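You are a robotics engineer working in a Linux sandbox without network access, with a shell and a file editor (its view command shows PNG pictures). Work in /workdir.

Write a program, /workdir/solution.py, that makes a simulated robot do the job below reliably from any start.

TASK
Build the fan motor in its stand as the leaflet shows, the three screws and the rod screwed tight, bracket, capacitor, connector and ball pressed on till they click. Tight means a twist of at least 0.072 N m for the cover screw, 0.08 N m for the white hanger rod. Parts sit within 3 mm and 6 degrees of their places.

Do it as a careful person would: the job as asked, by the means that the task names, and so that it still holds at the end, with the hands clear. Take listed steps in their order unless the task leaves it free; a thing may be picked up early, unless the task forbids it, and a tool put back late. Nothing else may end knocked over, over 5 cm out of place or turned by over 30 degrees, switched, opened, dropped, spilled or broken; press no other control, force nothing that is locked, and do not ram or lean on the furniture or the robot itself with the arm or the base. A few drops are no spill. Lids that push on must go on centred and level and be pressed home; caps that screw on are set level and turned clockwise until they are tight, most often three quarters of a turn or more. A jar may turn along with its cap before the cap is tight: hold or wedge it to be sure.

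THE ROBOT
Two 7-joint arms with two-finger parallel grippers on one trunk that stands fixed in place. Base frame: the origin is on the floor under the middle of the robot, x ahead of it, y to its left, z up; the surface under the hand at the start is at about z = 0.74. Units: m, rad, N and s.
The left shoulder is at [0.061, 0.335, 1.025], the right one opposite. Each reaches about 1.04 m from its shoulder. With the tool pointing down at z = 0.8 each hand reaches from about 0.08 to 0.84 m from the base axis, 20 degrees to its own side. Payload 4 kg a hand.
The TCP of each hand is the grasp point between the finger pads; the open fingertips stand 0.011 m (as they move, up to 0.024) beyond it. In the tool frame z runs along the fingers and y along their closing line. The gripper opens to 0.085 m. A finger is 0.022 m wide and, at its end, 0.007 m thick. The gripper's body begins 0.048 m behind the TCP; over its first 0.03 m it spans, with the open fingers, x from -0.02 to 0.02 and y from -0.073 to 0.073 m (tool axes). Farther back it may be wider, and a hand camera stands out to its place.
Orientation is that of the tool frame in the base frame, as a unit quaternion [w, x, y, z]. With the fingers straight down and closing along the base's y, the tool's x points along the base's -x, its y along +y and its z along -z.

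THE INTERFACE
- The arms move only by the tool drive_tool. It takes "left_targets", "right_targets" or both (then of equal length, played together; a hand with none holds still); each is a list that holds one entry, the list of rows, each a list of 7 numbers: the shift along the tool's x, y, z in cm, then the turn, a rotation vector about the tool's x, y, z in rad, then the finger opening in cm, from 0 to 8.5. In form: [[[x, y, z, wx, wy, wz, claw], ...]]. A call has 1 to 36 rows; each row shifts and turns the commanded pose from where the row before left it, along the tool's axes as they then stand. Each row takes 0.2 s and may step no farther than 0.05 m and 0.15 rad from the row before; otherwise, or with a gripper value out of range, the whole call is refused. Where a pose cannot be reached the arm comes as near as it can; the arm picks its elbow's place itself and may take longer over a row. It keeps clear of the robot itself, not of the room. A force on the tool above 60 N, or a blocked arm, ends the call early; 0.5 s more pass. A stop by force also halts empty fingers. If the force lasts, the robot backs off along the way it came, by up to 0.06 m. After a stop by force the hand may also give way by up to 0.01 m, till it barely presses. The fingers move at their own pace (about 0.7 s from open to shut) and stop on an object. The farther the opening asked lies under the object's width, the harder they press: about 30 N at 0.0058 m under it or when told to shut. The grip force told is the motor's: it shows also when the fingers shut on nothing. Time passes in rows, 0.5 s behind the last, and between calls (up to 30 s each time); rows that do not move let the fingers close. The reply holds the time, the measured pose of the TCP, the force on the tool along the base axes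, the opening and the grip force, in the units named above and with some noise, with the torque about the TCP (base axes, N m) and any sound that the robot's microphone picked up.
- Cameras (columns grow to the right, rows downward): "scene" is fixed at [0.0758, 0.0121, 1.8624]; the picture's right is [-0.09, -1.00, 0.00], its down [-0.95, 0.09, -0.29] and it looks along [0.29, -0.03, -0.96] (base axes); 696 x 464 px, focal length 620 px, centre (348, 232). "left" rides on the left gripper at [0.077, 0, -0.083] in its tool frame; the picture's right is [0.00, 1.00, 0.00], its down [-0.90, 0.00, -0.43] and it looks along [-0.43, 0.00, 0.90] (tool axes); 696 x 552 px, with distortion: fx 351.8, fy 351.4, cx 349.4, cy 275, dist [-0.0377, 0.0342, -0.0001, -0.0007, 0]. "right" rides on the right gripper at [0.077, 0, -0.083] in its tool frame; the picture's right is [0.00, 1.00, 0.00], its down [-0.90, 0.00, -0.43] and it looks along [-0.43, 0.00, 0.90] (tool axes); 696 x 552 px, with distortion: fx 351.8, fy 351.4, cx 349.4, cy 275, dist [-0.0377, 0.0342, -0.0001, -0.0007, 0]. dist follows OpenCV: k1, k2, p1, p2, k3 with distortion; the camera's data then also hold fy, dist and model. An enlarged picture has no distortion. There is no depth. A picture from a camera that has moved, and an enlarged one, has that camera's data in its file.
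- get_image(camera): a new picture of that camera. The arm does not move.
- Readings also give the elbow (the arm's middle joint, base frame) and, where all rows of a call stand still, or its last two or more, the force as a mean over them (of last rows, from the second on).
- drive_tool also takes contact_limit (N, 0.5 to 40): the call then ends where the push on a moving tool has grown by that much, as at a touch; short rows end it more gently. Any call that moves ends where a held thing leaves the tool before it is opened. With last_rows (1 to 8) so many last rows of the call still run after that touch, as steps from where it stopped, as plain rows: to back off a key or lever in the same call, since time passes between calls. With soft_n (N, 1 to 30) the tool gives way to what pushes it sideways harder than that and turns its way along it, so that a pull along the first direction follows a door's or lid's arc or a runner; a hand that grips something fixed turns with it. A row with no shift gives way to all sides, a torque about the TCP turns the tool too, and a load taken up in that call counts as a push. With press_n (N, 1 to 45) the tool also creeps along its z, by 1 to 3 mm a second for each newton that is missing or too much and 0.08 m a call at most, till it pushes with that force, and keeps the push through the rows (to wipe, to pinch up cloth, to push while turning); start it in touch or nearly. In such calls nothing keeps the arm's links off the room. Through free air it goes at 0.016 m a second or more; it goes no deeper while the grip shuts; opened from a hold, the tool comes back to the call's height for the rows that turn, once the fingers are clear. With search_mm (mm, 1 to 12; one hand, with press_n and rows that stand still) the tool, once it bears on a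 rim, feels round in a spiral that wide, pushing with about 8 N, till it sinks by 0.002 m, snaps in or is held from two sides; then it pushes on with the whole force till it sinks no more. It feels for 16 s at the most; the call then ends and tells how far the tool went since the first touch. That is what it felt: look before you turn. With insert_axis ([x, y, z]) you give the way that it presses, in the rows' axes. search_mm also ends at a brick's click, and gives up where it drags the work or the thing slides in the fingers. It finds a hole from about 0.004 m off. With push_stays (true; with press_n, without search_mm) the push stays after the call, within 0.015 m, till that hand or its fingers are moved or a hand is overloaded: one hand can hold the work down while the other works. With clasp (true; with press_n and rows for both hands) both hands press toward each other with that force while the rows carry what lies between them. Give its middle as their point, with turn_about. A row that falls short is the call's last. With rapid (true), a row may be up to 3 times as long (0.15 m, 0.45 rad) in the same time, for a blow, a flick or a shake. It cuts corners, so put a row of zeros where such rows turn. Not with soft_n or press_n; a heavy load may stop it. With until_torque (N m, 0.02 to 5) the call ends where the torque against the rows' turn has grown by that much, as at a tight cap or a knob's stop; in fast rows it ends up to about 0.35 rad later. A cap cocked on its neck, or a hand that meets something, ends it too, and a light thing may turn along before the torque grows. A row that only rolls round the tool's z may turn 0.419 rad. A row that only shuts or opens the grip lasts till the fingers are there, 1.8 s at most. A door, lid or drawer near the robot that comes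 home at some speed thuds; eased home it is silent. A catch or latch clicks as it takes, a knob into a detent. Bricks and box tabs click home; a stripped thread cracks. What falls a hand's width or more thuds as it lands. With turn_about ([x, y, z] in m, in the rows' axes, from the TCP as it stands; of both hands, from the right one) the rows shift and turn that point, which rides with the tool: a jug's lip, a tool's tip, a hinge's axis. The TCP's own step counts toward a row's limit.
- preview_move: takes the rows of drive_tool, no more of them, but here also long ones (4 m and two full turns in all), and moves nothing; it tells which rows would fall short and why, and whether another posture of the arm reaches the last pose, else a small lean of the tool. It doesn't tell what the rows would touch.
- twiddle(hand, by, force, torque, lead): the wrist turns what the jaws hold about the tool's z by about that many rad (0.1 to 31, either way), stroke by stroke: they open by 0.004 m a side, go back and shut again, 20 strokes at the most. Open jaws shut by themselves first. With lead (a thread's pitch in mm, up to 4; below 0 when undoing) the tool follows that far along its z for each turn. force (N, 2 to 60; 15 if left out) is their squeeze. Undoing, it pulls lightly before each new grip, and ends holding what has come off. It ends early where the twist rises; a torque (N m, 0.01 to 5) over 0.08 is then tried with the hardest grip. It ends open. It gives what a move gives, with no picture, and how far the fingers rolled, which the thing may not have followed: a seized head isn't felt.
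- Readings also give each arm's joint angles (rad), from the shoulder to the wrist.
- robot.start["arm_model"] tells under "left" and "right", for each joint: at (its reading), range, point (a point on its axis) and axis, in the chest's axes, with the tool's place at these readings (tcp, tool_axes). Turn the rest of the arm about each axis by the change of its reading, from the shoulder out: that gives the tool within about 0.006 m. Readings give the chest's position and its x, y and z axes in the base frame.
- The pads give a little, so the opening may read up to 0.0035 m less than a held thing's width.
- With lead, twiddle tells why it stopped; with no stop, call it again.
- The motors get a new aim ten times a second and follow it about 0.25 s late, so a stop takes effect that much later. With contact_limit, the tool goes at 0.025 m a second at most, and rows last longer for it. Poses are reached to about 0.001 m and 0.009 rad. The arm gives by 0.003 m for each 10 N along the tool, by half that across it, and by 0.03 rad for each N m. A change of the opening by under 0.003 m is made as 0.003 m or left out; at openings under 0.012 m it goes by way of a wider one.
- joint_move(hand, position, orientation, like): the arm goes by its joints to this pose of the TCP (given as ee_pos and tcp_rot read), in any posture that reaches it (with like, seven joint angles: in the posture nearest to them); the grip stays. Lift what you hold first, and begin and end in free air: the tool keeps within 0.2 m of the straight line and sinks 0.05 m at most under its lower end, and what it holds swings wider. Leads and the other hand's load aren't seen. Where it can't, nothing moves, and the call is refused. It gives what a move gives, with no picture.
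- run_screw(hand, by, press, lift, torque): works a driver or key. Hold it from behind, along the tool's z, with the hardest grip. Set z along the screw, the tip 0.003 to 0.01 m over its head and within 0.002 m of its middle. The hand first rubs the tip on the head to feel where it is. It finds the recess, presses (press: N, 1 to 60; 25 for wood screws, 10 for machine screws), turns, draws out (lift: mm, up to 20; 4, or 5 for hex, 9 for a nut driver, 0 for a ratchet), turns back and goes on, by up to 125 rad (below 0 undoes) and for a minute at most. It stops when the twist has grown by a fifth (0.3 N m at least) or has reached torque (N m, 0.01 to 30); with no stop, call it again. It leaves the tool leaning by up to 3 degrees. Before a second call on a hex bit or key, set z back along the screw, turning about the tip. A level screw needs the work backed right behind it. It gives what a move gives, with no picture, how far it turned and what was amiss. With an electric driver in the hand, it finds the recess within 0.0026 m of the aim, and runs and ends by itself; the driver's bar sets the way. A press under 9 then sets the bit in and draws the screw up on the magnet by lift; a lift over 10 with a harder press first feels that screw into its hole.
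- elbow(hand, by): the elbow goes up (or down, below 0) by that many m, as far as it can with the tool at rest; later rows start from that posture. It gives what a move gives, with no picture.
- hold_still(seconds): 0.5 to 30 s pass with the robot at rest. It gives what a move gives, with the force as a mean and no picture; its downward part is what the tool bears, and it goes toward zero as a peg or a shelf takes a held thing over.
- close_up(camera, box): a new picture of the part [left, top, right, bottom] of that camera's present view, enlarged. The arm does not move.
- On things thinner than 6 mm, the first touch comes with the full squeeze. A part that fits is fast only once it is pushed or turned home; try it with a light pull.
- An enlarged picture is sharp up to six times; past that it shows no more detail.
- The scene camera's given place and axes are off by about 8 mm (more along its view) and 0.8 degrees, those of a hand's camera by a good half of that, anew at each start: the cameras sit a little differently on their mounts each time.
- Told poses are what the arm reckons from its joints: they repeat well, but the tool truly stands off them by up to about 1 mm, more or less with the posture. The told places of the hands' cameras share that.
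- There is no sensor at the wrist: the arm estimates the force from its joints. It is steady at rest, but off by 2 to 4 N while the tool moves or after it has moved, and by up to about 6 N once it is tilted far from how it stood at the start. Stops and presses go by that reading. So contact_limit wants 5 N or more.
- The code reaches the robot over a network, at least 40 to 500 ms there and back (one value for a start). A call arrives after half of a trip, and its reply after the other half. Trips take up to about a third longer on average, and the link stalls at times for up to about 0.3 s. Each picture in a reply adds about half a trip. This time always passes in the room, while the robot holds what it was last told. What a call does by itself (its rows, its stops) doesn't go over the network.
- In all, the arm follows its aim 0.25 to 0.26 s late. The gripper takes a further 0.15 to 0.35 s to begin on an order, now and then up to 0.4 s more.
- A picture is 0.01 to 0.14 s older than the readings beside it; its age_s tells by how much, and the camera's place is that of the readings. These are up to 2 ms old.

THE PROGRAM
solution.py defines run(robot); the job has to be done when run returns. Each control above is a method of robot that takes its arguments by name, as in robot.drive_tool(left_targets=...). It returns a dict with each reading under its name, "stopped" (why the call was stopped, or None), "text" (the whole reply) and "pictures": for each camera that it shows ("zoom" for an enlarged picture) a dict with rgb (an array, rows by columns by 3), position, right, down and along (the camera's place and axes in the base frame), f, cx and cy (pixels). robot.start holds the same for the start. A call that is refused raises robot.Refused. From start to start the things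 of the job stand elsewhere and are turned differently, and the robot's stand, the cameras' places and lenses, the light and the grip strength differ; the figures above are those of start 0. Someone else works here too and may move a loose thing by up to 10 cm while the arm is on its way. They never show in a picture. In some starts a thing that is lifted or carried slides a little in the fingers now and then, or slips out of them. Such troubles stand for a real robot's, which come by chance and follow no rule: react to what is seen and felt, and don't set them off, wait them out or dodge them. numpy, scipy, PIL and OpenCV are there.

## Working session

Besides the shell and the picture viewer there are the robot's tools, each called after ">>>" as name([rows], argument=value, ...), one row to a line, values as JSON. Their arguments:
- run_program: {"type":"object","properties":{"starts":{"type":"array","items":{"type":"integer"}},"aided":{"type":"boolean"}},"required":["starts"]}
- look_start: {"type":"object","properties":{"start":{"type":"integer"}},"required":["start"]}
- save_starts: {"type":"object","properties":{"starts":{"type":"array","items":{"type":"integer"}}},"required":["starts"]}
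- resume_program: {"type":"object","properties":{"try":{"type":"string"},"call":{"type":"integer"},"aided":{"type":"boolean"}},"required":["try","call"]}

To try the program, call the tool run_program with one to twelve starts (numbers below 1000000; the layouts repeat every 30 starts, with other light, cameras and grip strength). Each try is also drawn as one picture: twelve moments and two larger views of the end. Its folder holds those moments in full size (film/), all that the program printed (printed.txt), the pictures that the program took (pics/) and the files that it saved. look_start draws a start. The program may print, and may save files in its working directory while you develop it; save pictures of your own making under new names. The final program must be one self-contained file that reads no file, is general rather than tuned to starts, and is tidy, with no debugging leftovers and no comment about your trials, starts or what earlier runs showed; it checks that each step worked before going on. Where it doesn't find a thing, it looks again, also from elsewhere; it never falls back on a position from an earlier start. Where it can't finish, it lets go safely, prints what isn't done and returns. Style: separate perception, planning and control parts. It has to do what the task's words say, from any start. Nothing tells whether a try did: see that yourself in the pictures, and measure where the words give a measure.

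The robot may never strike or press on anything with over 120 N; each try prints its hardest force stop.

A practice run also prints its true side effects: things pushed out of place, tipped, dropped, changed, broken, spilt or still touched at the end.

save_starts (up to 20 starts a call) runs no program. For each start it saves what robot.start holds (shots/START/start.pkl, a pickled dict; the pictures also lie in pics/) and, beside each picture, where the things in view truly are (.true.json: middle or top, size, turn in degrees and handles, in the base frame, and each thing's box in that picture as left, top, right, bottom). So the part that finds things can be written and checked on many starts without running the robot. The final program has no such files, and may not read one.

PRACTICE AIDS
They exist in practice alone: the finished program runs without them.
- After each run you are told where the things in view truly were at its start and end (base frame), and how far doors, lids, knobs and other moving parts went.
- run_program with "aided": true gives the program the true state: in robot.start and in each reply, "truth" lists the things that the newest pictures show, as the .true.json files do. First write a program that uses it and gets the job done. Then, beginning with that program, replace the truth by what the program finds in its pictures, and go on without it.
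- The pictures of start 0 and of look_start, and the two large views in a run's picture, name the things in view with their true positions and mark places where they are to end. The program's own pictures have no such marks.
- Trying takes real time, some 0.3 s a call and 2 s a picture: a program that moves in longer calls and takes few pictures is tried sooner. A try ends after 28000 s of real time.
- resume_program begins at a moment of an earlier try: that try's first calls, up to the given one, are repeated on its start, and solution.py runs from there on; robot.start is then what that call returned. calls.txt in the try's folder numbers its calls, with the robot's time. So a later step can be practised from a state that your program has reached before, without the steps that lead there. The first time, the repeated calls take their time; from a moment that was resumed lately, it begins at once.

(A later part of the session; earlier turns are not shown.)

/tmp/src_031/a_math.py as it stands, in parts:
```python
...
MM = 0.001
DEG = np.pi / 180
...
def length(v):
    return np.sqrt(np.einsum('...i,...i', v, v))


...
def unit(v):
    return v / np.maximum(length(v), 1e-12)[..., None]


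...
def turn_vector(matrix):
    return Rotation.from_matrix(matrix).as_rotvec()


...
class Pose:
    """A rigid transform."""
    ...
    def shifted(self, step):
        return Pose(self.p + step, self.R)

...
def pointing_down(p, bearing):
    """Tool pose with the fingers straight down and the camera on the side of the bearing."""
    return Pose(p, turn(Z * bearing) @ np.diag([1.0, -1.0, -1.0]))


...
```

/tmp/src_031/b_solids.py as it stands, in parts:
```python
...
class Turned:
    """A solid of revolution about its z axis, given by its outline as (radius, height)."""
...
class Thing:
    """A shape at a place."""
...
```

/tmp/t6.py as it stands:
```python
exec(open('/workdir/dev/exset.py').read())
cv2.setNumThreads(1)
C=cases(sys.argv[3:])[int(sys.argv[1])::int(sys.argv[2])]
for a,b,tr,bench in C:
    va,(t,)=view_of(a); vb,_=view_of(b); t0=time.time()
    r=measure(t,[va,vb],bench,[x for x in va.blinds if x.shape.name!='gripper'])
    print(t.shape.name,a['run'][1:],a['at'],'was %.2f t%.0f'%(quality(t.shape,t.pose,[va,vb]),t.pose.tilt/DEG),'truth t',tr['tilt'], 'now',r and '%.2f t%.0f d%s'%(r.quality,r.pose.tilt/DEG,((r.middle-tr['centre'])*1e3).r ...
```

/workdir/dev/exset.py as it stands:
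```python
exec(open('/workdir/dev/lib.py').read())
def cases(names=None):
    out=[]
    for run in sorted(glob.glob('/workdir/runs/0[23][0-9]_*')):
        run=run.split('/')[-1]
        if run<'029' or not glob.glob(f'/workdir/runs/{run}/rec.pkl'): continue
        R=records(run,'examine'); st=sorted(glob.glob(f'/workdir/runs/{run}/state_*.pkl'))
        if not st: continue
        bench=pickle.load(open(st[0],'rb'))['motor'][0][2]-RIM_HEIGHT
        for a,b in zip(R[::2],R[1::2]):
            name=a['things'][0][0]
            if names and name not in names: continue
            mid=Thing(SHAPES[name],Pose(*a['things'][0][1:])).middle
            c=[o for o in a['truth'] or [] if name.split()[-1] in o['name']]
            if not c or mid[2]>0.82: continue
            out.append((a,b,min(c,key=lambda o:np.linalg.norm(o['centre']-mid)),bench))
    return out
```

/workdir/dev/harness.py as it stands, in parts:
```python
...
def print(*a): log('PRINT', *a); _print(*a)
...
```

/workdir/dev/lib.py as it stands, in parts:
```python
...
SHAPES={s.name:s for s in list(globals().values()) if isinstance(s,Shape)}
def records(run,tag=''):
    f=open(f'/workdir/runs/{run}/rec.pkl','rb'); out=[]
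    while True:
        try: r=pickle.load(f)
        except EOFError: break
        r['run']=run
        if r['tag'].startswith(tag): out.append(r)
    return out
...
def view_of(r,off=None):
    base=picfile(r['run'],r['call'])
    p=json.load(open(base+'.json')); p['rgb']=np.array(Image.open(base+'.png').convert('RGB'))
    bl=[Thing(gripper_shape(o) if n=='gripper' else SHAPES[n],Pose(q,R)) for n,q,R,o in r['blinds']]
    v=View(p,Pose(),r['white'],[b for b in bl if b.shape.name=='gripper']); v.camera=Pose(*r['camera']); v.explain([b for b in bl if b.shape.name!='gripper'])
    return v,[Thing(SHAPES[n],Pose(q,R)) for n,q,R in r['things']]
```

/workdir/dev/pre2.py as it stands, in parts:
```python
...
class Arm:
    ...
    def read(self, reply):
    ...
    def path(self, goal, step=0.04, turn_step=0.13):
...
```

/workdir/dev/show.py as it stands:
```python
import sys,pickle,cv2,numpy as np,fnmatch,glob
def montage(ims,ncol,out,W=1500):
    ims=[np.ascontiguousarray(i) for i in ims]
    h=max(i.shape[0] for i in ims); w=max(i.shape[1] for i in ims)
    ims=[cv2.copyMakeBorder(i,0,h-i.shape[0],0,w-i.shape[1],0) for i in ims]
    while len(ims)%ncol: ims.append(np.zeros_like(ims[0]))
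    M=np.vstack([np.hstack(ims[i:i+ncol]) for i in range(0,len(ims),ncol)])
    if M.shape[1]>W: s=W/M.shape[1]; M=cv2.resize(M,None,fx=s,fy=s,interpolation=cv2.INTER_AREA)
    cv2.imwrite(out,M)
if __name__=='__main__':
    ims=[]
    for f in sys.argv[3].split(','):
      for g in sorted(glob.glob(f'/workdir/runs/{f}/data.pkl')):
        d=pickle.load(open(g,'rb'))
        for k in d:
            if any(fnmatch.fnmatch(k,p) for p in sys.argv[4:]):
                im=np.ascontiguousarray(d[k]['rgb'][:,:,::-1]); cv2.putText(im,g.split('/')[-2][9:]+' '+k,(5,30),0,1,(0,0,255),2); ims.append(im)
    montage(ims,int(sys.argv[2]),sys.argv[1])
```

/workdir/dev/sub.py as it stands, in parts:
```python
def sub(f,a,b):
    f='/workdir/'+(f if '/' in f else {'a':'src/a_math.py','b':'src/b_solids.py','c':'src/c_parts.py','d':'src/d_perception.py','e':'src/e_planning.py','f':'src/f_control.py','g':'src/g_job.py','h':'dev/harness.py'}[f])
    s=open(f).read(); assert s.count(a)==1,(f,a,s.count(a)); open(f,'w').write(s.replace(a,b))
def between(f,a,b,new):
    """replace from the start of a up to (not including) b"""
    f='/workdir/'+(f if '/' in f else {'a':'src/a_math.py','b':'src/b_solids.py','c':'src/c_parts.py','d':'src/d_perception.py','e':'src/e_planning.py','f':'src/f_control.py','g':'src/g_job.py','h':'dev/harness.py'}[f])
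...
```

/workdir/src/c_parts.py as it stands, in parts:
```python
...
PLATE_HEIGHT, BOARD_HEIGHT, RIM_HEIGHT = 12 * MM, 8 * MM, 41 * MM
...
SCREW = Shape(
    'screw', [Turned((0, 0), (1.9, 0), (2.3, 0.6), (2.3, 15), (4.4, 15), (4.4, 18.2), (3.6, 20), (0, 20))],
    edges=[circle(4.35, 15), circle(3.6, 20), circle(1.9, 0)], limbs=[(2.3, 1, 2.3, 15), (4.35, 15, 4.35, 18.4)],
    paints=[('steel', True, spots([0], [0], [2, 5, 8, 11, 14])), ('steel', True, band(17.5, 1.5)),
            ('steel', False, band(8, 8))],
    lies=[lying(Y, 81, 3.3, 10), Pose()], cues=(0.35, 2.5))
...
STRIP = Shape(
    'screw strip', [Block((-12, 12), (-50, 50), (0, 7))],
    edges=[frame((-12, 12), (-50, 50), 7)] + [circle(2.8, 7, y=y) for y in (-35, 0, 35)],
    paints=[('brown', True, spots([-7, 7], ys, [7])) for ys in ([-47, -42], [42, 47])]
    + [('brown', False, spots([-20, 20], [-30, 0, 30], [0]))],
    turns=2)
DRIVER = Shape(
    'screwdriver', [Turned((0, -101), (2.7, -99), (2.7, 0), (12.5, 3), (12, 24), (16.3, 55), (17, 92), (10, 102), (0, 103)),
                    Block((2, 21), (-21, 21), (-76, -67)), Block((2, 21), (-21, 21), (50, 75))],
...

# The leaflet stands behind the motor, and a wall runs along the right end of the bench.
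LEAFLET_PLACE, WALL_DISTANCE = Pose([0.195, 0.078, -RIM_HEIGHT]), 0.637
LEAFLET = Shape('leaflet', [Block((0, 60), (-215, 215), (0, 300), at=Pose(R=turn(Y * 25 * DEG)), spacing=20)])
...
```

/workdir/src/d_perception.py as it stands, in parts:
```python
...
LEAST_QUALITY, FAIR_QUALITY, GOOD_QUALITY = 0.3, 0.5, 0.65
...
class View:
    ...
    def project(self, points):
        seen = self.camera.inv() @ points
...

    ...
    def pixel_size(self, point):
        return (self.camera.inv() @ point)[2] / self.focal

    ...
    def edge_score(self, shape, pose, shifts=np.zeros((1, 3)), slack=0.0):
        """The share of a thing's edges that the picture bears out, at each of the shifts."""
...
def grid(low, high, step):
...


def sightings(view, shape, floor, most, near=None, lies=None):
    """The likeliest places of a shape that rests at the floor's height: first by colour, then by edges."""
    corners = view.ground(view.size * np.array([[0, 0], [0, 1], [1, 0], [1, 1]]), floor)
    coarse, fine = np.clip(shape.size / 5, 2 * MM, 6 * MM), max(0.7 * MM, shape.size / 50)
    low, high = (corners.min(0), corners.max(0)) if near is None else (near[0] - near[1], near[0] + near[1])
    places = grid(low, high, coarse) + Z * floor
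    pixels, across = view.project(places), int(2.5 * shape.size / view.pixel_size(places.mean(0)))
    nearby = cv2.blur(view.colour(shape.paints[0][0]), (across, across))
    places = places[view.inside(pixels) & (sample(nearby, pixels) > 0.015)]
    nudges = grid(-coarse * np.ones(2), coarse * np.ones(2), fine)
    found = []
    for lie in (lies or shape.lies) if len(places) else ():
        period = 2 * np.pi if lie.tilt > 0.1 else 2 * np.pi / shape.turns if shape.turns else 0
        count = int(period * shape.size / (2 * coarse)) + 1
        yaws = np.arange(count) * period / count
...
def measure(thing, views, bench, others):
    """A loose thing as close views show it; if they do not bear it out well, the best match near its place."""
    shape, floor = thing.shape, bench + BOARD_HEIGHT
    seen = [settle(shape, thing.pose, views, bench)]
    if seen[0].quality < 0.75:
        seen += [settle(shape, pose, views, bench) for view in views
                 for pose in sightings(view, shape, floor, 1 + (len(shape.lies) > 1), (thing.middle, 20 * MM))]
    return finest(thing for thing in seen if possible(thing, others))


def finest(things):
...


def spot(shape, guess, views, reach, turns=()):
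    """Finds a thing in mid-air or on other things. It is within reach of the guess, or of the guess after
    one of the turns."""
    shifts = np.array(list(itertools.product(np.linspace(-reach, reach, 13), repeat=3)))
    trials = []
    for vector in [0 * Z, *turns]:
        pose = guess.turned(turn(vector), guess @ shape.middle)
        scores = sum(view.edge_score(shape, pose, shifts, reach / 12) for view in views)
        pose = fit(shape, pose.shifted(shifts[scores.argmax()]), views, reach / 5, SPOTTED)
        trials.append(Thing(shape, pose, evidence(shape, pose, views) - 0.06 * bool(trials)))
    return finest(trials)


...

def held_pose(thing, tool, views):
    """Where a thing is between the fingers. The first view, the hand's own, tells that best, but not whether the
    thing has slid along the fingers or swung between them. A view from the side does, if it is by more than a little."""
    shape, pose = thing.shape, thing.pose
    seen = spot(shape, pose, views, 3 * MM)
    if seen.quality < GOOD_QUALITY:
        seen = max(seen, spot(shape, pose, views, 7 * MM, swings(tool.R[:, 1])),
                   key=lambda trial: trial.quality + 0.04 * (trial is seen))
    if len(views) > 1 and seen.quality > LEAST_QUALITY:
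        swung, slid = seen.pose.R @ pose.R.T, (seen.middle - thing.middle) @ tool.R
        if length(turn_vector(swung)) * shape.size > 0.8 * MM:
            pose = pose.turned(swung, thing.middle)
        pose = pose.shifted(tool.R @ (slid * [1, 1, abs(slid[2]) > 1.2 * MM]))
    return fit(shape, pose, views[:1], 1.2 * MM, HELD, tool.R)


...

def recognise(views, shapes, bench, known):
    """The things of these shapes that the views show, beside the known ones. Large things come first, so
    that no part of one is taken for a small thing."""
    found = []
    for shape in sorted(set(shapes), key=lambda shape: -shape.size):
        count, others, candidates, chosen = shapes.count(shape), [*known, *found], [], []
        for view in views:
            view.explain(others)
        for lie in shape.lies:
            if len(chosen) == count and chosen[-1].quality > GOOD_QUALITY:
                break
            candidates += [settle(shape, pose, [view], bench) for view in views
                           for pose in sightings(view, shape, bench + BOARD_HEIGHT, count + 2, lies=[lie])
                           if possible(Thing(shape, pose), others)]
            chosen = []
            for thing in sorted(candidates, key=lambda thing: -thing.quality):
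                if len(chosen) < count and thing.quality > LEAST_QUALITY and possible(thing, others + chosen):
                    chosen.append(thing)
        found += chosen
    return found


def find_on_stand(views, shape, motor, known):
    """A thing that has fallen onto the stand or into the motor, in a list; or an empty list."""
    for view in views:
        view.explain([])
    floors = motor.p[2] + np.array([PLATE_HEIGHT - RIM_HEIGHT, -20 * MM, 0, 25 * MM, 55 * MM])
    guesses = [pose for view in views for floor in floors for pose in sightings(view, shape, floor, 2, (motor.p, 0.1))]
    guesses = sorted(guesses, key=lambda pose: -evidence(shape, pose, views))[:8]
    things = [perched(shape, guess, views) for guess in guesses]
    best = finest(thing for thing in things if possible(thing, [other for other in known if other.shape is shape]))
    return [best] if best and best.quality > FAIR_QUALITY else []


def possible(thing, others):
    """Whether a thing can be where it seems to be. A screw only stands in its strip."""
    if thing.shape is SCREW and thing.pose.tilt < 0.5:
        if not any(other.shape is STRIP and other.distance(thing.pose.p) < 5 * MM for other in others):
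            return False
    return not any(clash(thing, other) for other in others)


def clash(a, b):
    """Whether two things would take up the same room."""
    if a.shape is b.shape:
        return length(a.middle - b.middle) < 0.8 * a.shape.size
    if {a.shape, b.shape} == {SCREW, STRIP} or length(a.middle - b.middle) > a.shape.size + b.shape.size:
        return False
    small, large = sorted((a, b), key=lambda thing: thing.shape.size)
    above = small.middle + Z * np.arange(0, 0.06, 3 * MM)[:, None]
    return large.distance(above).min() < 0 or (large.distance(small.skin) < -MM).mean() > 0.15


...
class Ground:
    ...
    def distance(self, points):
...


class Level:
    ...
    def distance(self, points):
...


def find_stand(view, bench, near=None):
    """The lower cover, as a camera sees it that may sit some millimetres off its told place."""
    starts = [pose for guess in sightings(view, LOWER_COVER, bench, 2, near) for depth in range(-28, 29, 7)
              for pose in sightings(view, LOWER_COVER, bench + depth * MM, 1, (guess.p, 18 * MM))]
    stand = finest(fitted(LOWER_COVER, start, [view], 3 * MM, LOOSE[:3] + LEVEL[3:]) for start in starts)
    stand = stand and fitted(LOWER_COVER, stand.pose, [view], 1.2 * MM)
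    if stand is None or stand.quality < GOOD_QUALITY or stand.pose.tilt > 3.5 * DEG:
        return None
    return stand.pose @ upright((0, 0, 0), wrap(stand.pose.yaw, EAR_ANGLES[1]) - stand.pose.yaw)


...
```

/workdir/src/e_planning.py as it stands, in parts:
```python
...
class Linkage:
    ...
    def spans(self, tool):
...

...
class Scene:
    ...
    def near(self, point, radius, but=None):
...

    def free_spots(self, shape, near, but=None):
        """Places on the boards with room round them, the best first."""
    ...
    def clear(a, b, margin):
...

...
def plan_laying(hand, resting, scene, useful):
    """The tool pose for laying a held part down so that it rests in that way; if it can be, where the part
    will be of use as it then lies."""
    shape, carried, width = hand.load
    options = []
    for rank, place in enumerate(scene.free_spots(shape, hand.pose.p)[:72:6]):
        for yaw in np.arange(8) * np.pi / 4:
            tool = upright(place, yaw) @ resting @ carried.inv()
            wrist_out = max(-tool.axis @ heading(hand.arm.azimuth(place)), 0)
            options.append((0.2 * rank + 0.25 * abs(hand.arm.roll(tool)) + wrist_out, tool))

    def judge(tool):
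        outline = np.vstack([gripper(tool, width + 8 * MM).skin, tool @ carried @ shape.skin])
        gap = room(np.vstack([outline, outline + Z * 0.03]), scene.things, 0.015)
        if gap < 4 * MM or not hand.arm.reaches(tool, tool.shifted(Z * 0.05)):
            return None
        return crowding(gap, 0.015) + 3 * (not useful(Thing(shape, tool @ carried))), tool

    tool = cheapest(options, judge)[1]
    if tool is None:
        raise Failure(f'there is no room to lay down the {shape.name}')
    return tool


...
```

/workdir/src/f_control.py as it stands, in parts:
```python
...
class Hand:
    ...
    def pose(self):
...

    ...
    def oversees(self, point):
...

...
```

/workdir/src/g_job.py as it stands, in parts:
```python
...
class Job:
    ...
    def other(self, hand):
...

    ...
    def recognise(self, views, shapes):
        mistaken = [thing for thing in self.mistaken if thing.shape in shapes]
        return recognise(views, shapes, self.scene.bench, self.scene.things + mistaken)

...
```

View /tmp/m.png

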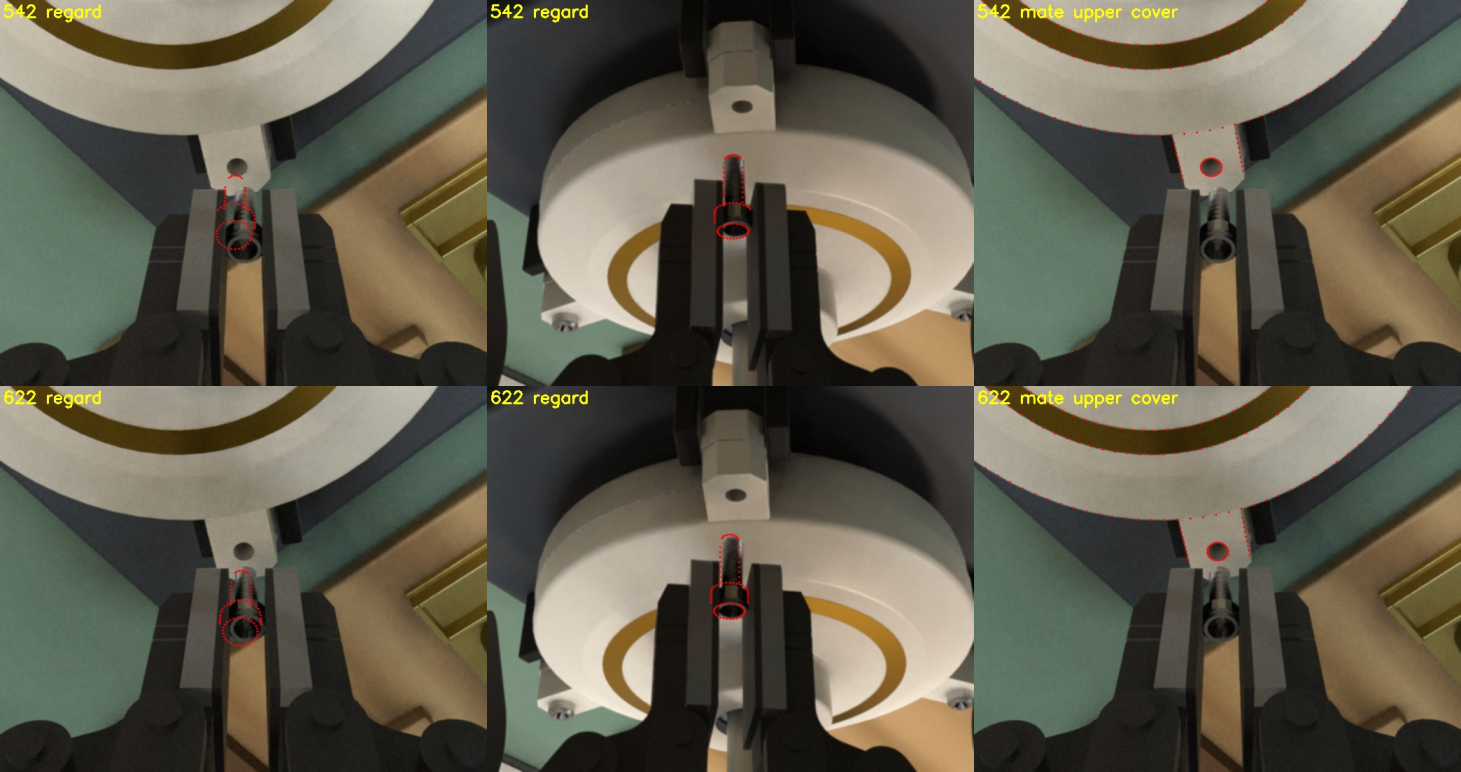

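```bash
cd /workdir && cat > /tmp/e5.py <<'EOF'
import sys; sys.path.insert(0,'dev')
from sub import *
sub('d','''def sightings(view, shape''','''def cube(reach):
    return np.array(list(itertools.product(np.linspace(-reach, reach, 13), repeat=3)))


def sightings(view, shape''')
sub('d','''    shifts = np.array(list(itertools.product(np.linspace(-reach, reach, 13), repeat=3)))
    trials = []
''','''    shifts, trials = cube(reach), []
''')
sub('d','''def held_pose(thing''','''def reconcile(thing, own, side):
    """The two arms disagree a little on where things are. Shifts the side view so that its line of sight to
    the thing meets that of the hand's own view."""
    shifts, across = cube(3 * MM), unit(np.cross(own.camera.p - thing.middle, side.camera.p - thing.middle))
    here, there = (shifts[np.argmax(view.edge_score(thing.shape, thing.pose, shifts, 0.25 * MM) - 15 * length(shifts))]
                   for view in (own, side))
    side.camera = side.camera.shifted(across * np.clip((here - there) @ across, -2 * MM, 2 * MM))


def held_pose(thing''')
sub('d','''    seen = spot(shape, pose, views, 3 * MM)
    if seen''','''    if len(views) > 1:
        reconcile(thing, *views)
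    seen = spot(shape, pose, views, 3 * MM)
    if seen''')
EOF
python3 /tmp/e5.py; cat > /tmp/t7.py <<'EOF'
exec(open('/workdir/dev/lib.py').read())
cv2.setNumThreads(1)
_s=spot; L={}
def spot(*a):
    r=_s(*a); L.setdefault('q',[]).append(round(float(r.quality),2)); return r
for run in sys.argv[1:]:
    R=records(run); last=None
    for k,r in enumerate(R):
        if r['tag']!='held': continue
        V=[x for x in R[k-2:k] if x['tag']=='regard' and x['at']==r['at']]
        name=r['before'][0]; tool=Pose(*r['tool']); before=Thing(SHAPES[name],Pose(*r['before'][1:]))
        again=last==name and r['at']-at<12; last,at=name,r['at']
        if again and name!='stator': continue
        views=[view_of(x)[0] for x in V]; old=view_of(V[0])[1][0]; c=views[-1].camera.p.copy(); L.clear()
        new=Thing(before.shape,held_pose(before,tool,views))
        f=lambda t:'%s %.0f e%.2f'%((((t.middle-before.middle)@tool.R)*1e3).round(1),length(turn_vector(t.pose.R@before.pose.R.T))/DEG,views[0].edge_score(t.shape,t.pose)[0])
        d=length(new.middle-old.middle)*1e3
        print('*' if d>0.4 else ' ',run[9:],r['at'],name,'old',f(old),'new',f(new),'cam %.1f'%(length(views[-1].camera.p-c)*1e3),L['q'],flush=True)
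EOF
(python3 /tmp/t7.py 031_start{17,2,4,1,10} > /tmp/o1.txt &  python3 /tmp/t7.py 031_start{7,8,14,19,22} > /tmp/o2.txt; wait); cat /tmp/o1.txt /tmp/o2.txt | grep -c .; cat /tmp/o1.txt /tmp/o2.txt | grep "^\*\|ball\|rod\|bell\|stator" | cut -c1-170;  cat /tmp/o1.txt /tmp/o2.txt | grep -o "cam [0-9.]*" | sort | uniq -c | tr '\n' ' '
```

```text
135
* 17 155 stator old [-0.1 -1.4 -0.2] 0 e0.19 new [ 0.   0.9 -1.4] 0 e0.67 cam 2.0 [0.71]
* 17 542 screw old [ 3.  -0.9  0. ] 0 e0.19 new [ 0.3  1.2 -1.6] 0 e0.52 cam 1.8 [0.54, 0.54]
* 2 141 rotor ring old [ 0.  -0.7  4.3] 2 e0.85 new [-0.1 -0.8  3.4] 1 e0.79 cam 1.2 [0.65]
* 2 177 stator old [ 3.8  1.3 -1.8] 2 e0.64 new [ 3.2  1.5 -0. ] 2 e0.61 cam 2.0 [0.41, 0.53]
* 2 352 screw old [-1.3  0.4  0.4] 0 e0.61 new [-1.   0.4 -0. ] 0 e0.62 cam 0.0 [0.64, 0.64]
  2 1019 rod old [-0.7  0.7 -0.1] 0 e0.53 new [-0.7  0.7  0. ] 0 e0.53 cam 1.5 [0.57, 0.57]
* 2 1095 bell old [ 0.7 -0.2 -0.1] 1 e0.47 new [0.3 0.5 0. ] 0 e0.52 cam 0.8 [0.66]
* 2 1131 ball old [2.3 0.5 2.2] 0 e0.18 new [ 0.1  0.7 -0. ] 0 e0.48 cam 2.0 [0.61, 0.61]
* 4 150 stator old [0.3 1.2 5.8] 1 e0.69 new [0.  1.1 5.5] 0 e0.70 cam 0.8 [0.48, 0.72]
* 4 594 screw old [ 0.9 -0.5  0. ] 0 e0.26 new [ 0.   0.8 -0. ] 0 e0.53 cam 1.6 [0.55, 0.56]
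* 4 606 screw old [-0.7  0.1  0.1] 0 e0.35 new [-1.   1.1 -0. ] 0 e0.48 cam 1.6 [0.56, 0.56]
* 4 618 screw old [ 0.5 -0.   0.1] 0 e0.25 new [-0.4  1.1 -0. ] 0 e0.50 cam 1.7 [0.54, 0.54]
* 4 630 screw old [-0.3 -0.1  0. ] 0 e0.33 new [-1.2  1.1 -0. ] 0 e0.51 cam 1.4 [0.56, 0.56]
* 4 642 screw old [ 0.3  0.4 -0. ] 0 e0.32 new [ 0.4  1.5 -1.4] 0 e0.44 cam 1.5 [0.58, 0.58]
* 4 654 screw old [-0.1 -0.4 -1.1] 0 e0.36 new [-1.   0.4 -0. ] 0 e0.38 cam 0.3 [0.47, 0.47]
* 4 666 screw old [-0.2  0.1 -0.1] 0 e0.34 new [-0.3  1.3  0. ] 0 e0.46 cam 0.8 [0.51, 0.52]
* 4 678 screw old [ 0.6 -0.1 -0. ] 0 e0.32 new [0.  1.2 0. ] 0 e0.45 cam 1.1 [0.58, 0.53]
* 4 690 screw old [-0.   0.  -0.1] 0 e0.33 new [-0.5  1.2  0. ] 0 e0.49 cam 1.2 [0.59, 0.56]
  1 152 stator old [ 1.1  0.4 -1.4] 0 e0.70 new [ 1.2  0.4 -1.6] 0 e0.70 cam 0.4 [0.73]
* 1 495 screw old [-0.8  0.2  0. ] 0 e0.62 new [ 0.4  0.2 -1.4] 0 e0.61 cam 0.3 [0.57, 0.57]
  1 885 rod old [-0.1  0.  -0.1] 0 e0.54 new [-0.2  0.  -0. ] 0 e0.54 cam 0.2 [0.56, 0.56]
  1 962 bell old [-0.1  0.4 -0.2] 0 e0.47 new [-0.3  0.4 -0. ] 0 e0.48 cam 0.8 [0.64, 0.64]
* 1 1008 ball old [-0.4  0.1  0.4] 0 e0.63 new [-0.2  0.  -0. ] 0 e0.66 cam 0.1 [0.63, 0.63]
* 10 119 rotor ring old [ 1.3  0.1 -0.1] 0 e0.60 new [0.5 0.  1.3] 0 e0.71 cam 1.8 [0.68]
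* 10 153 stator old [0.5 0.4 0.2] 2 e0.60 new [0.7 0.8 0. ] 2 e0.66 cam 1.2 [0.72]
* 7 116 rotor ring old [0.7 0.5 1.3] 1 e0.71 new [ 0.2 -0.1  1.7] 0 e0.72 cam 2.0 [0.7]
* 7 150 stator old [2.4 1.2 3.6] 0 e0.64 new [1.4 1.4 2.6] 2 e0.69 cam 1.2 [0.67]
* 7 164 stator old [ 0.6 -0.4  0.1] 0 e0.66 new [-1.  -0.1 -1.9] 4 e0.74 cam 1.8 [0.59, 0.75]
* 7 846 rod old [-0.  -0.2 -0.4] 0 e0.48 new [-0.2 -0.2 -0. ] 0 e0.49 cam 0.4 [0.53, 0.53]
* 7 913 rod old [ 0.   1.1 -0. ] 0 e0.44 new [-0.8  1.1 -0. ] 0 e0.50 cam 1.3 [0.58, 0.59]
* 7 1082 rod old [1.4 0.7 1.6] 0 e0.37 new [-0.3  0.5 -0. ] 0 e0.49 cam 1.4 [0.53, 0.53]
* 7 1395 rod old [-1.   1.1  0.3] 1 e0.44 new [-1.   0.6  0. ] 0 e0.48 cam 0.9 [0.55, 0.55]
  8 149 stator old [-0.   0.8 -0.2] 0 e0.67 new [-0.1  0.7  0. ] 0 e0.68 cam 0.6 [0.73]
* 8 598 collar old [-1.3  0.1  1.4] 0 e0.78 new [-0.1 -0.1  0. ] 0 e0.79 cam 1.6 [0.72]
* 8 757 rod old [-0.  -0.5  1.2] 1 e0.42 new [-0.6  0.  -0. ] 0 e0.52 cam 1.4 [0.52, 0.52]
  8 825 bell old [-1.3  0.1  1.6] 0 e0.71 new [-1.2  0.1  1.4] 0 e0.70 cam 2.0 [0.7]
  8 860 ball old [-0.5 -0.2  0.1] 0 e0.68 new [-0.4 -0.2 -0. ] 0 e0.68 cam 1.4 [0.71]
* 14 150 stator old [ 0.  -0.9  1.3] 0 e0.72 new [ 0.2 -0.9  0. ] 0 e0.66 cam 0.5 [0.75]
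* 14 251 upper cover old [ 0.2  0.2 -0.5] 0 e0.82 new [ 0.1  0.3 -0. ] 0 e0.80 cam 0.6 [0.83]
* 14 745 capacitor old [-5.3  1.4  6.9] 24 e0.58 new [-7.3 -0.9  3.3] 25 e0.67 cam 2.0 [0.43, 0.53]
* 14 894 capacitor old [ 0.6  0.6 -0.1] 0 e0.46 new [ 0.7 -1.7  0. ] 3 e0.68 cam 1.0 [0.68]
* 19 154 stator old [0.8 1.6 2.8] 12 e0.77 new [3.4 1.7 3.9] 12 e0.22 cam 1.7 [0.27, 0.42]
* 22 117 rotor ring old [1.4 0.5 1.4] 0 e0.61 new [0.6 0.5 1.9] 0 e0.64 cam 1.4 [0.72]
* 22 150 stator old [0.6 0.5 2.2] 0 e0.70 new [0.5 0.5 2.7] 0 e0.70 cam 1.3 [0.74]
     13 cam 0.0       4 cam 0.1       6 cam 0.2       4 cam 0.3       8 cam 0.4       7 cam 0.5       9 cam 0.6       6 cam 0.7      12 cam 0.8       4 cam 0.9       7 cam 1.0       5 cam 1.1      10 cam 1.2       6 cam 1.3      10 cam 1.4       4 cam 1.5       6 cam 1.6       2 cam 1.7       3 cam 1.8       1 cam 1.9       8 cam 2.0 
```

```bash
cd /workdir && cat > /tmp/e6.py <<'EOF'
import sys; sys.path.insert(0,'dev')
from sub import *
between('d','def reconcile(thing','def held_pose(','''def reconciled(thing, own, side):
    """The two arms disagree a little on where things are. Gives both views, the one from the side shifted so
    that its line of sight to the thing meets the other's."""
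    shifts, across = cube(3 * MM), unit(np.cross(own.camera.p - thing.middle, side.camera.p - thing.middle))
    here, there = (shifts[np.argmax(view.edge_score(thing.shape, thing.pose, shifts, 0.25 * MM) - 15 * length(shifts))]
                   for view in (own, side))
    side = copy.copy(side)
    side.camera = side.camera.shifted(across * np.clip((here - there) @ across, -2 * MM, 2 * MM))
    return [own, side]


''')
sub('d','''    if len(views) > 1:
        reconcile(thing, *views)
    seen = spot(shape, pose, views, 3 * MM)
''','''    seen = spot(shape, pose, reconciled(thing, *views) if len(views) > 1 else views, 3 * MM)
''')
# search area, driver tip, upright screws
sub('d','''    low, high = (corners.min(0), corners.max(0)) if near is None else (near[0] - near[1], near[0] + near[1])
    places = grid(low, high, coarse) + Z * floor
''','''    low, high = np.maximum(corners.min(0), near[0] - near[1]), np.minimum(corners.max(0), near[0] + near[1])
    places = grid(low, np.maximum(low, high), coarse) + Z * floor
''')
sub('d','''def sightings(view, shape, floor, most, near=None, lies=None):
    """The likeliest places of a shape that rests at the floor's height: first by colour, then by edges."""''','''def sightings(view, shape, floor, most, near, lies=None):
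    """The likeliest places of a shape that rests at the floor's height, near a point (with how far from it):
    first by colour, then by edges."""''')
sub('d','def find_stand(view, bench, near=None):','def find_stand(view, bench, near=(0 * Z, np.inf)):')
sub('d','''def recognise(views, shapes, bench, known):
    """The things of these shapes that the views show, beside the known ones. Large things come first, so
    that no part of one is taken for a small thing."""
    found = []
''','''def recognise(views, shapes, motor, known):
    """The things of these shapes that the views show on the bench, beside the known ones. Large things come
    first, so that no part of one is taken for a small thing."""
    found, bench, area = [], motor.p[2] - RIM_HEIGHT, (motor.p + BENCH_MIDDLE, BENCH_HALF)
''')
sub('d','count + 2, lies=[lie])','count + 2, area, [lie])')
sub('d','''                           if possible(Thing(shape, pose), others)]''','''                           if plausible(Thing(shape, pose), others)]''')
sub('d','thing.quality > LEAST_QUALITY and possible(thing, others + chosen)','thing.quality > LEAST_QUALITY and plausible(thing, others + chosen)')
between('d','def possible(','def clash(','''def possible(thing, others):
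    return not any(clash(thing, other) for other in others)


def plausible(thing, others):
    """Whether a thing may well be where it seems to be. Many a speck looks like a standing screw, but
    a screw does not land on its tip."""
    if thing.shape is SCREW and not thing.fallen:
        if not any(other.shape is STRIP and other.distance(thing.pose.p) < 5 * MM for other in others):
            return False
    return possible(thing, others)


''')
sub('d','''    return finest(thing for thing in seen if possible(thing, others))''','''    believable = plausible if plausible(thing, others) else possible
    return finest(match for match in seen if believable(match, others))''')
sub('d','best = finest(thing for thing in things if possible(thing, [other','best = finest(thing for thing in things if plausible(thing, [other')
sub('g','return recognise(views, shapes, self.scene.bench,','return recognise(views, shapes, self.scene.motor,')
sub('c','''# The leaflet stands behind the motor, and a wall runs along the right end of the bench.
''','''# Where the bench's top lies from the motor. The leaflet stands at its back, and a wall runs along its right end.
BENCH_MIDDLE, BENCH_HALF = np.array([0.04, 0, 0]), np.array([0.255, 0.63, 0])
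''')
sub('c','Turned((0, -101), (2.7, -99), (2.7, 0)','Turned((0, -108), (3.5, -106), (3.5, 0)')
# laying
sub('e','''    for rank, place in enumerate(scene.free_spots(shape, hand.pose.p)[:72:6]):''','''    places = [place for place in scene.free_spots(shape, hand.pose.p)
              if hand.oversees(place) and hand.arm.spans(pointing_down(place + Z * 0.08, 0))]
    for rank, place in enumerate(places[:120:6]):''')
EOF
python3 /tmp/e6.py; grep -n "recognise(" dev/*.py | cut -c1-160; (python3 /tmp/t7.py 031_start{17,2} > /tmp/o1.txt &  python3 /tmp/t7.py 031_start{7,14,19} > /tmp/o2.txt; wait); cat /tmp/o1.txt /tmp/o2.txt | grep "^\*" | cut -c1-170
```

```text
dev/dry.py:13:                found=recognise(V,[s.shape for s in leaflet_steps()]+[STRIP,DRIVER],bench,[Thing(LOWER_COVER,motor)]); out=[]
dev/ev.py:38:        found=recognise(V,[s.shape for s in leaflet_steps()]+[STRIP,DRIVER],motor.p[2]-RIM_HEIGHT,[Thing(LOWER_COVER,motor)])
dev/resurvey.py:16:    r=recognise(V,shapes,motor.p[2]-RIM_HEIGHT,[Thing(LOWER_COVER,motor)])
dev/surv.py:10:        found=recognise(vs,SIDES[h],0.740,[Thing(LOWER_COVER,Pose(d['org']+[.0178,.007,.781]))])
* 17 155 stator old [-0.1 -1.4 -0.2] 0 e0.19 new [ 0.   0.9 -1.4] 0 e0.67 cam 0.0 [0.71]
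* 17 542 screw old [ 3.  -0.9  0. ] 0 e0.19 new [ 0.3  1.2 -1.6] 0 e0.52 cam 0.0 [0.54, 0.34]
* 2 141 rotor ring old [ 0.  -0.7  4.3] 2 e0.85 new [-0.1 -0.8  3.4] 1 e0.79 cam 0.0 [0.65]
* 2 177 stator old [ 3.8  1.3 -1.8] 2 e0.64 new [ 3.9  1.  -2.7] 1 e0.66 cam 0.0 [0.41, 0.49]
* 2 352 screw old [-1.3  0.4  0.4] 0 e0.61 new [-1.   0.4 -0. ] 0 e0.62 cam 0.0 [0.64, 0.64]
* 2 1095 bell old [ 0.7 -0.2 -0.1] 1 e0.47 new [0.3 0.5 0. ] 0 e0.52 cam 0.0 [0.66]
* 2 1131 ball old [2.3 0.5 2.2] 0 e0.18 new [ 0.1  0.7 -0. ] 0 e0.48 cam 0.0 [0.61, 0.41]
* 7 116 rotor ring old [0.7 0.5 1.3] 1 e0.71 new [ 0.2 -0.1  1.7] 0 e0.72 cam 0.0 [0.7]
* 7 150 stator old [2.4 1.2 3.6] 0 e0.64 new [1.4 1.4 2.6] 2 e0.69 cam 0.0 [0.67]
* 7 846 rod old [-0.  -0.2 -0.4] 0 e0.48 new [-0.2 -0.2 -0. ] 0 e0.49 cam 0.0 [0.53, 0.49]
* 7 913 rod old [ 0.   1.1 -0. ] 0 e0.44 new [-0.8  1.1 -0. ] 0 e0.50 cam 0.0 [0.58, 0.5]
* 7 1082 rod old [1.4 0.7 1.6] 0 e0.37 new [-0.3  0.5 -0. ] 0 e0.49 cam 0.0 [0.53, 0.42]
* 7 1395 rod old [-1.   1.1  0.3] 1 e0.44 new [-1.   0.6  0. ] 0 e0.48 cam 0.0 [0.55, 0.5]
* 14 150 stator old [ 0.  -0.9  1.3] 0 e0.72 new [ 0.2 -0.9  0. ] 0 e0.66 cam 0.0 [0.75]
* 14 251 upper cover old [ 0.2  0.2 -0.5] 0 e0.82 new [ 0.1  0.3 -0. ] 0 e0.80 cam 0.0 [0.83]
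* 14 894 capacitor old [ 0.6  0.6 -0.1] 0 e0.46 new [ 0.7 -1.7  0. ] 3 e0.68 cam 0.0 [0.68]
```

```bash
cd /workdir && cat > /tmp/t8.py <<'EOF'
exec(open('/workdir/dev/exset.py').read())
ims=[]
for n,k in (('connector',3),('ball',2),('capacitor',1)):
  for a,b,tr,bench in cases([n])[-k:]:
    for r in (a,b):
        v,(t,)=view_of(r); im=np.ascontiguousarray(v.rgb[:,:,::-1]).astype(np.uint8)
        c=v.project(t.middle); h=t.shape.size*1.4/v.pixel_size(t.pose.p); s=180/h
        ims.append(cv2.warpAffine(im,np.array([[s,0,180-s*c[0]],[0,s,180-s*c[1]]]),(360,360)))
cv2.imwrite('/tmp/m.png',np.vstack([np.hstack(ims[i:i+4]) for i in range(0,12,4)]))
EOF
python3 /tmp/t8.py; python3 /tmp/t6.py 0 1 connector ball collar rod| cut -c1-120
```

```text
collar 29_start4 674 was 0.88 t0 truth t 0 now 0.88 t0 d[0.5 0.4 0.4] 0s
collar 29_start4 702 was 0.80 t0 truth t 0 now 0.80 t0 d[-0.   0.6  0.4] 0s
collar 29_start5 597 was 0.87 t0 truth t 0 now 0.87 t0 d[ 1.4 -0.6  0.3] 0s
connector 29_start5 749 was 0.83 t0 truth t 0 now 0.83 t0 d[ 1.4 -0.6  0.3] 0s
collar 30_start0 640 was 0.82 t0 truth t 0 now 0.82 t0 d[-1.6 -0.3 -0. ] 0s
connector 30_start0 756 was 0.87 t0 truth t 0 now 0.87 t0 d[-1.4 -0.7 -0. ] 0s
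rod 30_start0 799 was 0.66 t0 truth t 0 now 0.65 t0 d[-1.1 -0.7 -0. ] 1s
ball 30_start0 906 was 0.77 t0 truth t 0 now 0.77 t0 d[-1.3 -0.6 -0. ] 0s
collar 30_start2 761 was 0.71 t0 truth t 0 now 0.71 t0 d[-0.8 -0.6  0.2] 1s
collar 30_start7 716 was 0.82 t0 truth t 0 now 0.82 t0 d[ 1.3 -0.9  0.6] 0s
collar 31_start1 692 was 0.82 t0 truth t 0 now 0.82 t0 d[-0.5  0.6  1. ] 0s
collar 31_start1 701 was 0.92 t0 truth t 0 now 0.92 t0 d[-0.2  0.4  1. ] 0s
connector 31_start1 833 was 0.88 t0 truth t 0 now 0.88 t0 d[-0.2  0.7  1. ] 0s
rod 31_start1 869 was 0.62 t0 truth t 0 now 0.62 t0 d[-0.8  0.1  1. ] 1s
ball 31_start1 992 was 0.81 t0 truth t 0 now 0.81 t0 d[-0.1  0.4  1. ] 0s
collar 31_start14 648 was 0.83 t0 truth t 0 now 0.83 t0 d[-1.   0.   0.2] 0s
collar 31_start14 656 was 0.81 t0 truth t 0 now 0.81 t0 d[-0.8  0.2  0.2] 0s
collar 31_start17 712 was 0.83 t0 truth t 0 now 0.83 t0 d[-0.1  0.7  0.4] 0s
collar 31_start2 800 was 0.58 t0 truth t 0 now 0.58 t0 d[-0.7 -0.3  0.1] 1s
connector 31_start2 964 was 0.66 t0 truth t 0 now 0.66 t0 d[ 0.3 -1.4  0.1] 1s
rod 31_start2 1001 was 0.45 t0 truth t 0 now 0.45 t0 d[ 0.3 -1.7  0.1] 1s
ball 31_start2 1113 was 0.55 t0 truth t 0 now 0.55 t0 d[ 0.  -0.5  0.1] 0s
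collar 31_start22 614 was 0.62 t0 truth t 0 now 0.62 t0 d[-0.2  0.8  0.4] 1s
collar 31_start7 639 was 0.64 t0 truth t 0 now 0.63 t0 d[ 0.1 -0.   0.7] 1s
connector 31_start7 795 was 0.70 t0 truth t 0 now 0.70 t0 d[0.5 0.1 0.7] 1s
rod 31_start7 830 was 0.49 t0 truth t 0 now 0.49 t0 d[0.4 0.6 0.7] 1s
collar 31_start8 582 was 0.83 t0 truth t 0 now 0.83 t0 d[ 0.2 -0.9  0.3] 0s
connector 31_start8 704 was 0.66 t0 truth t 0 now 0.66 t0 d[-0.3 -0.3  0.3] 1s
rod 31_start8 741 was 0.55 t0 truth t 0 now 0.56 t0 d[ 0.3 -0.5  0.3] 1s
ball 31_start8 844 was 0.77 t0 truth t 0 now 0.79 t0 d[-0.2 -1.3  0.3] 0s
```

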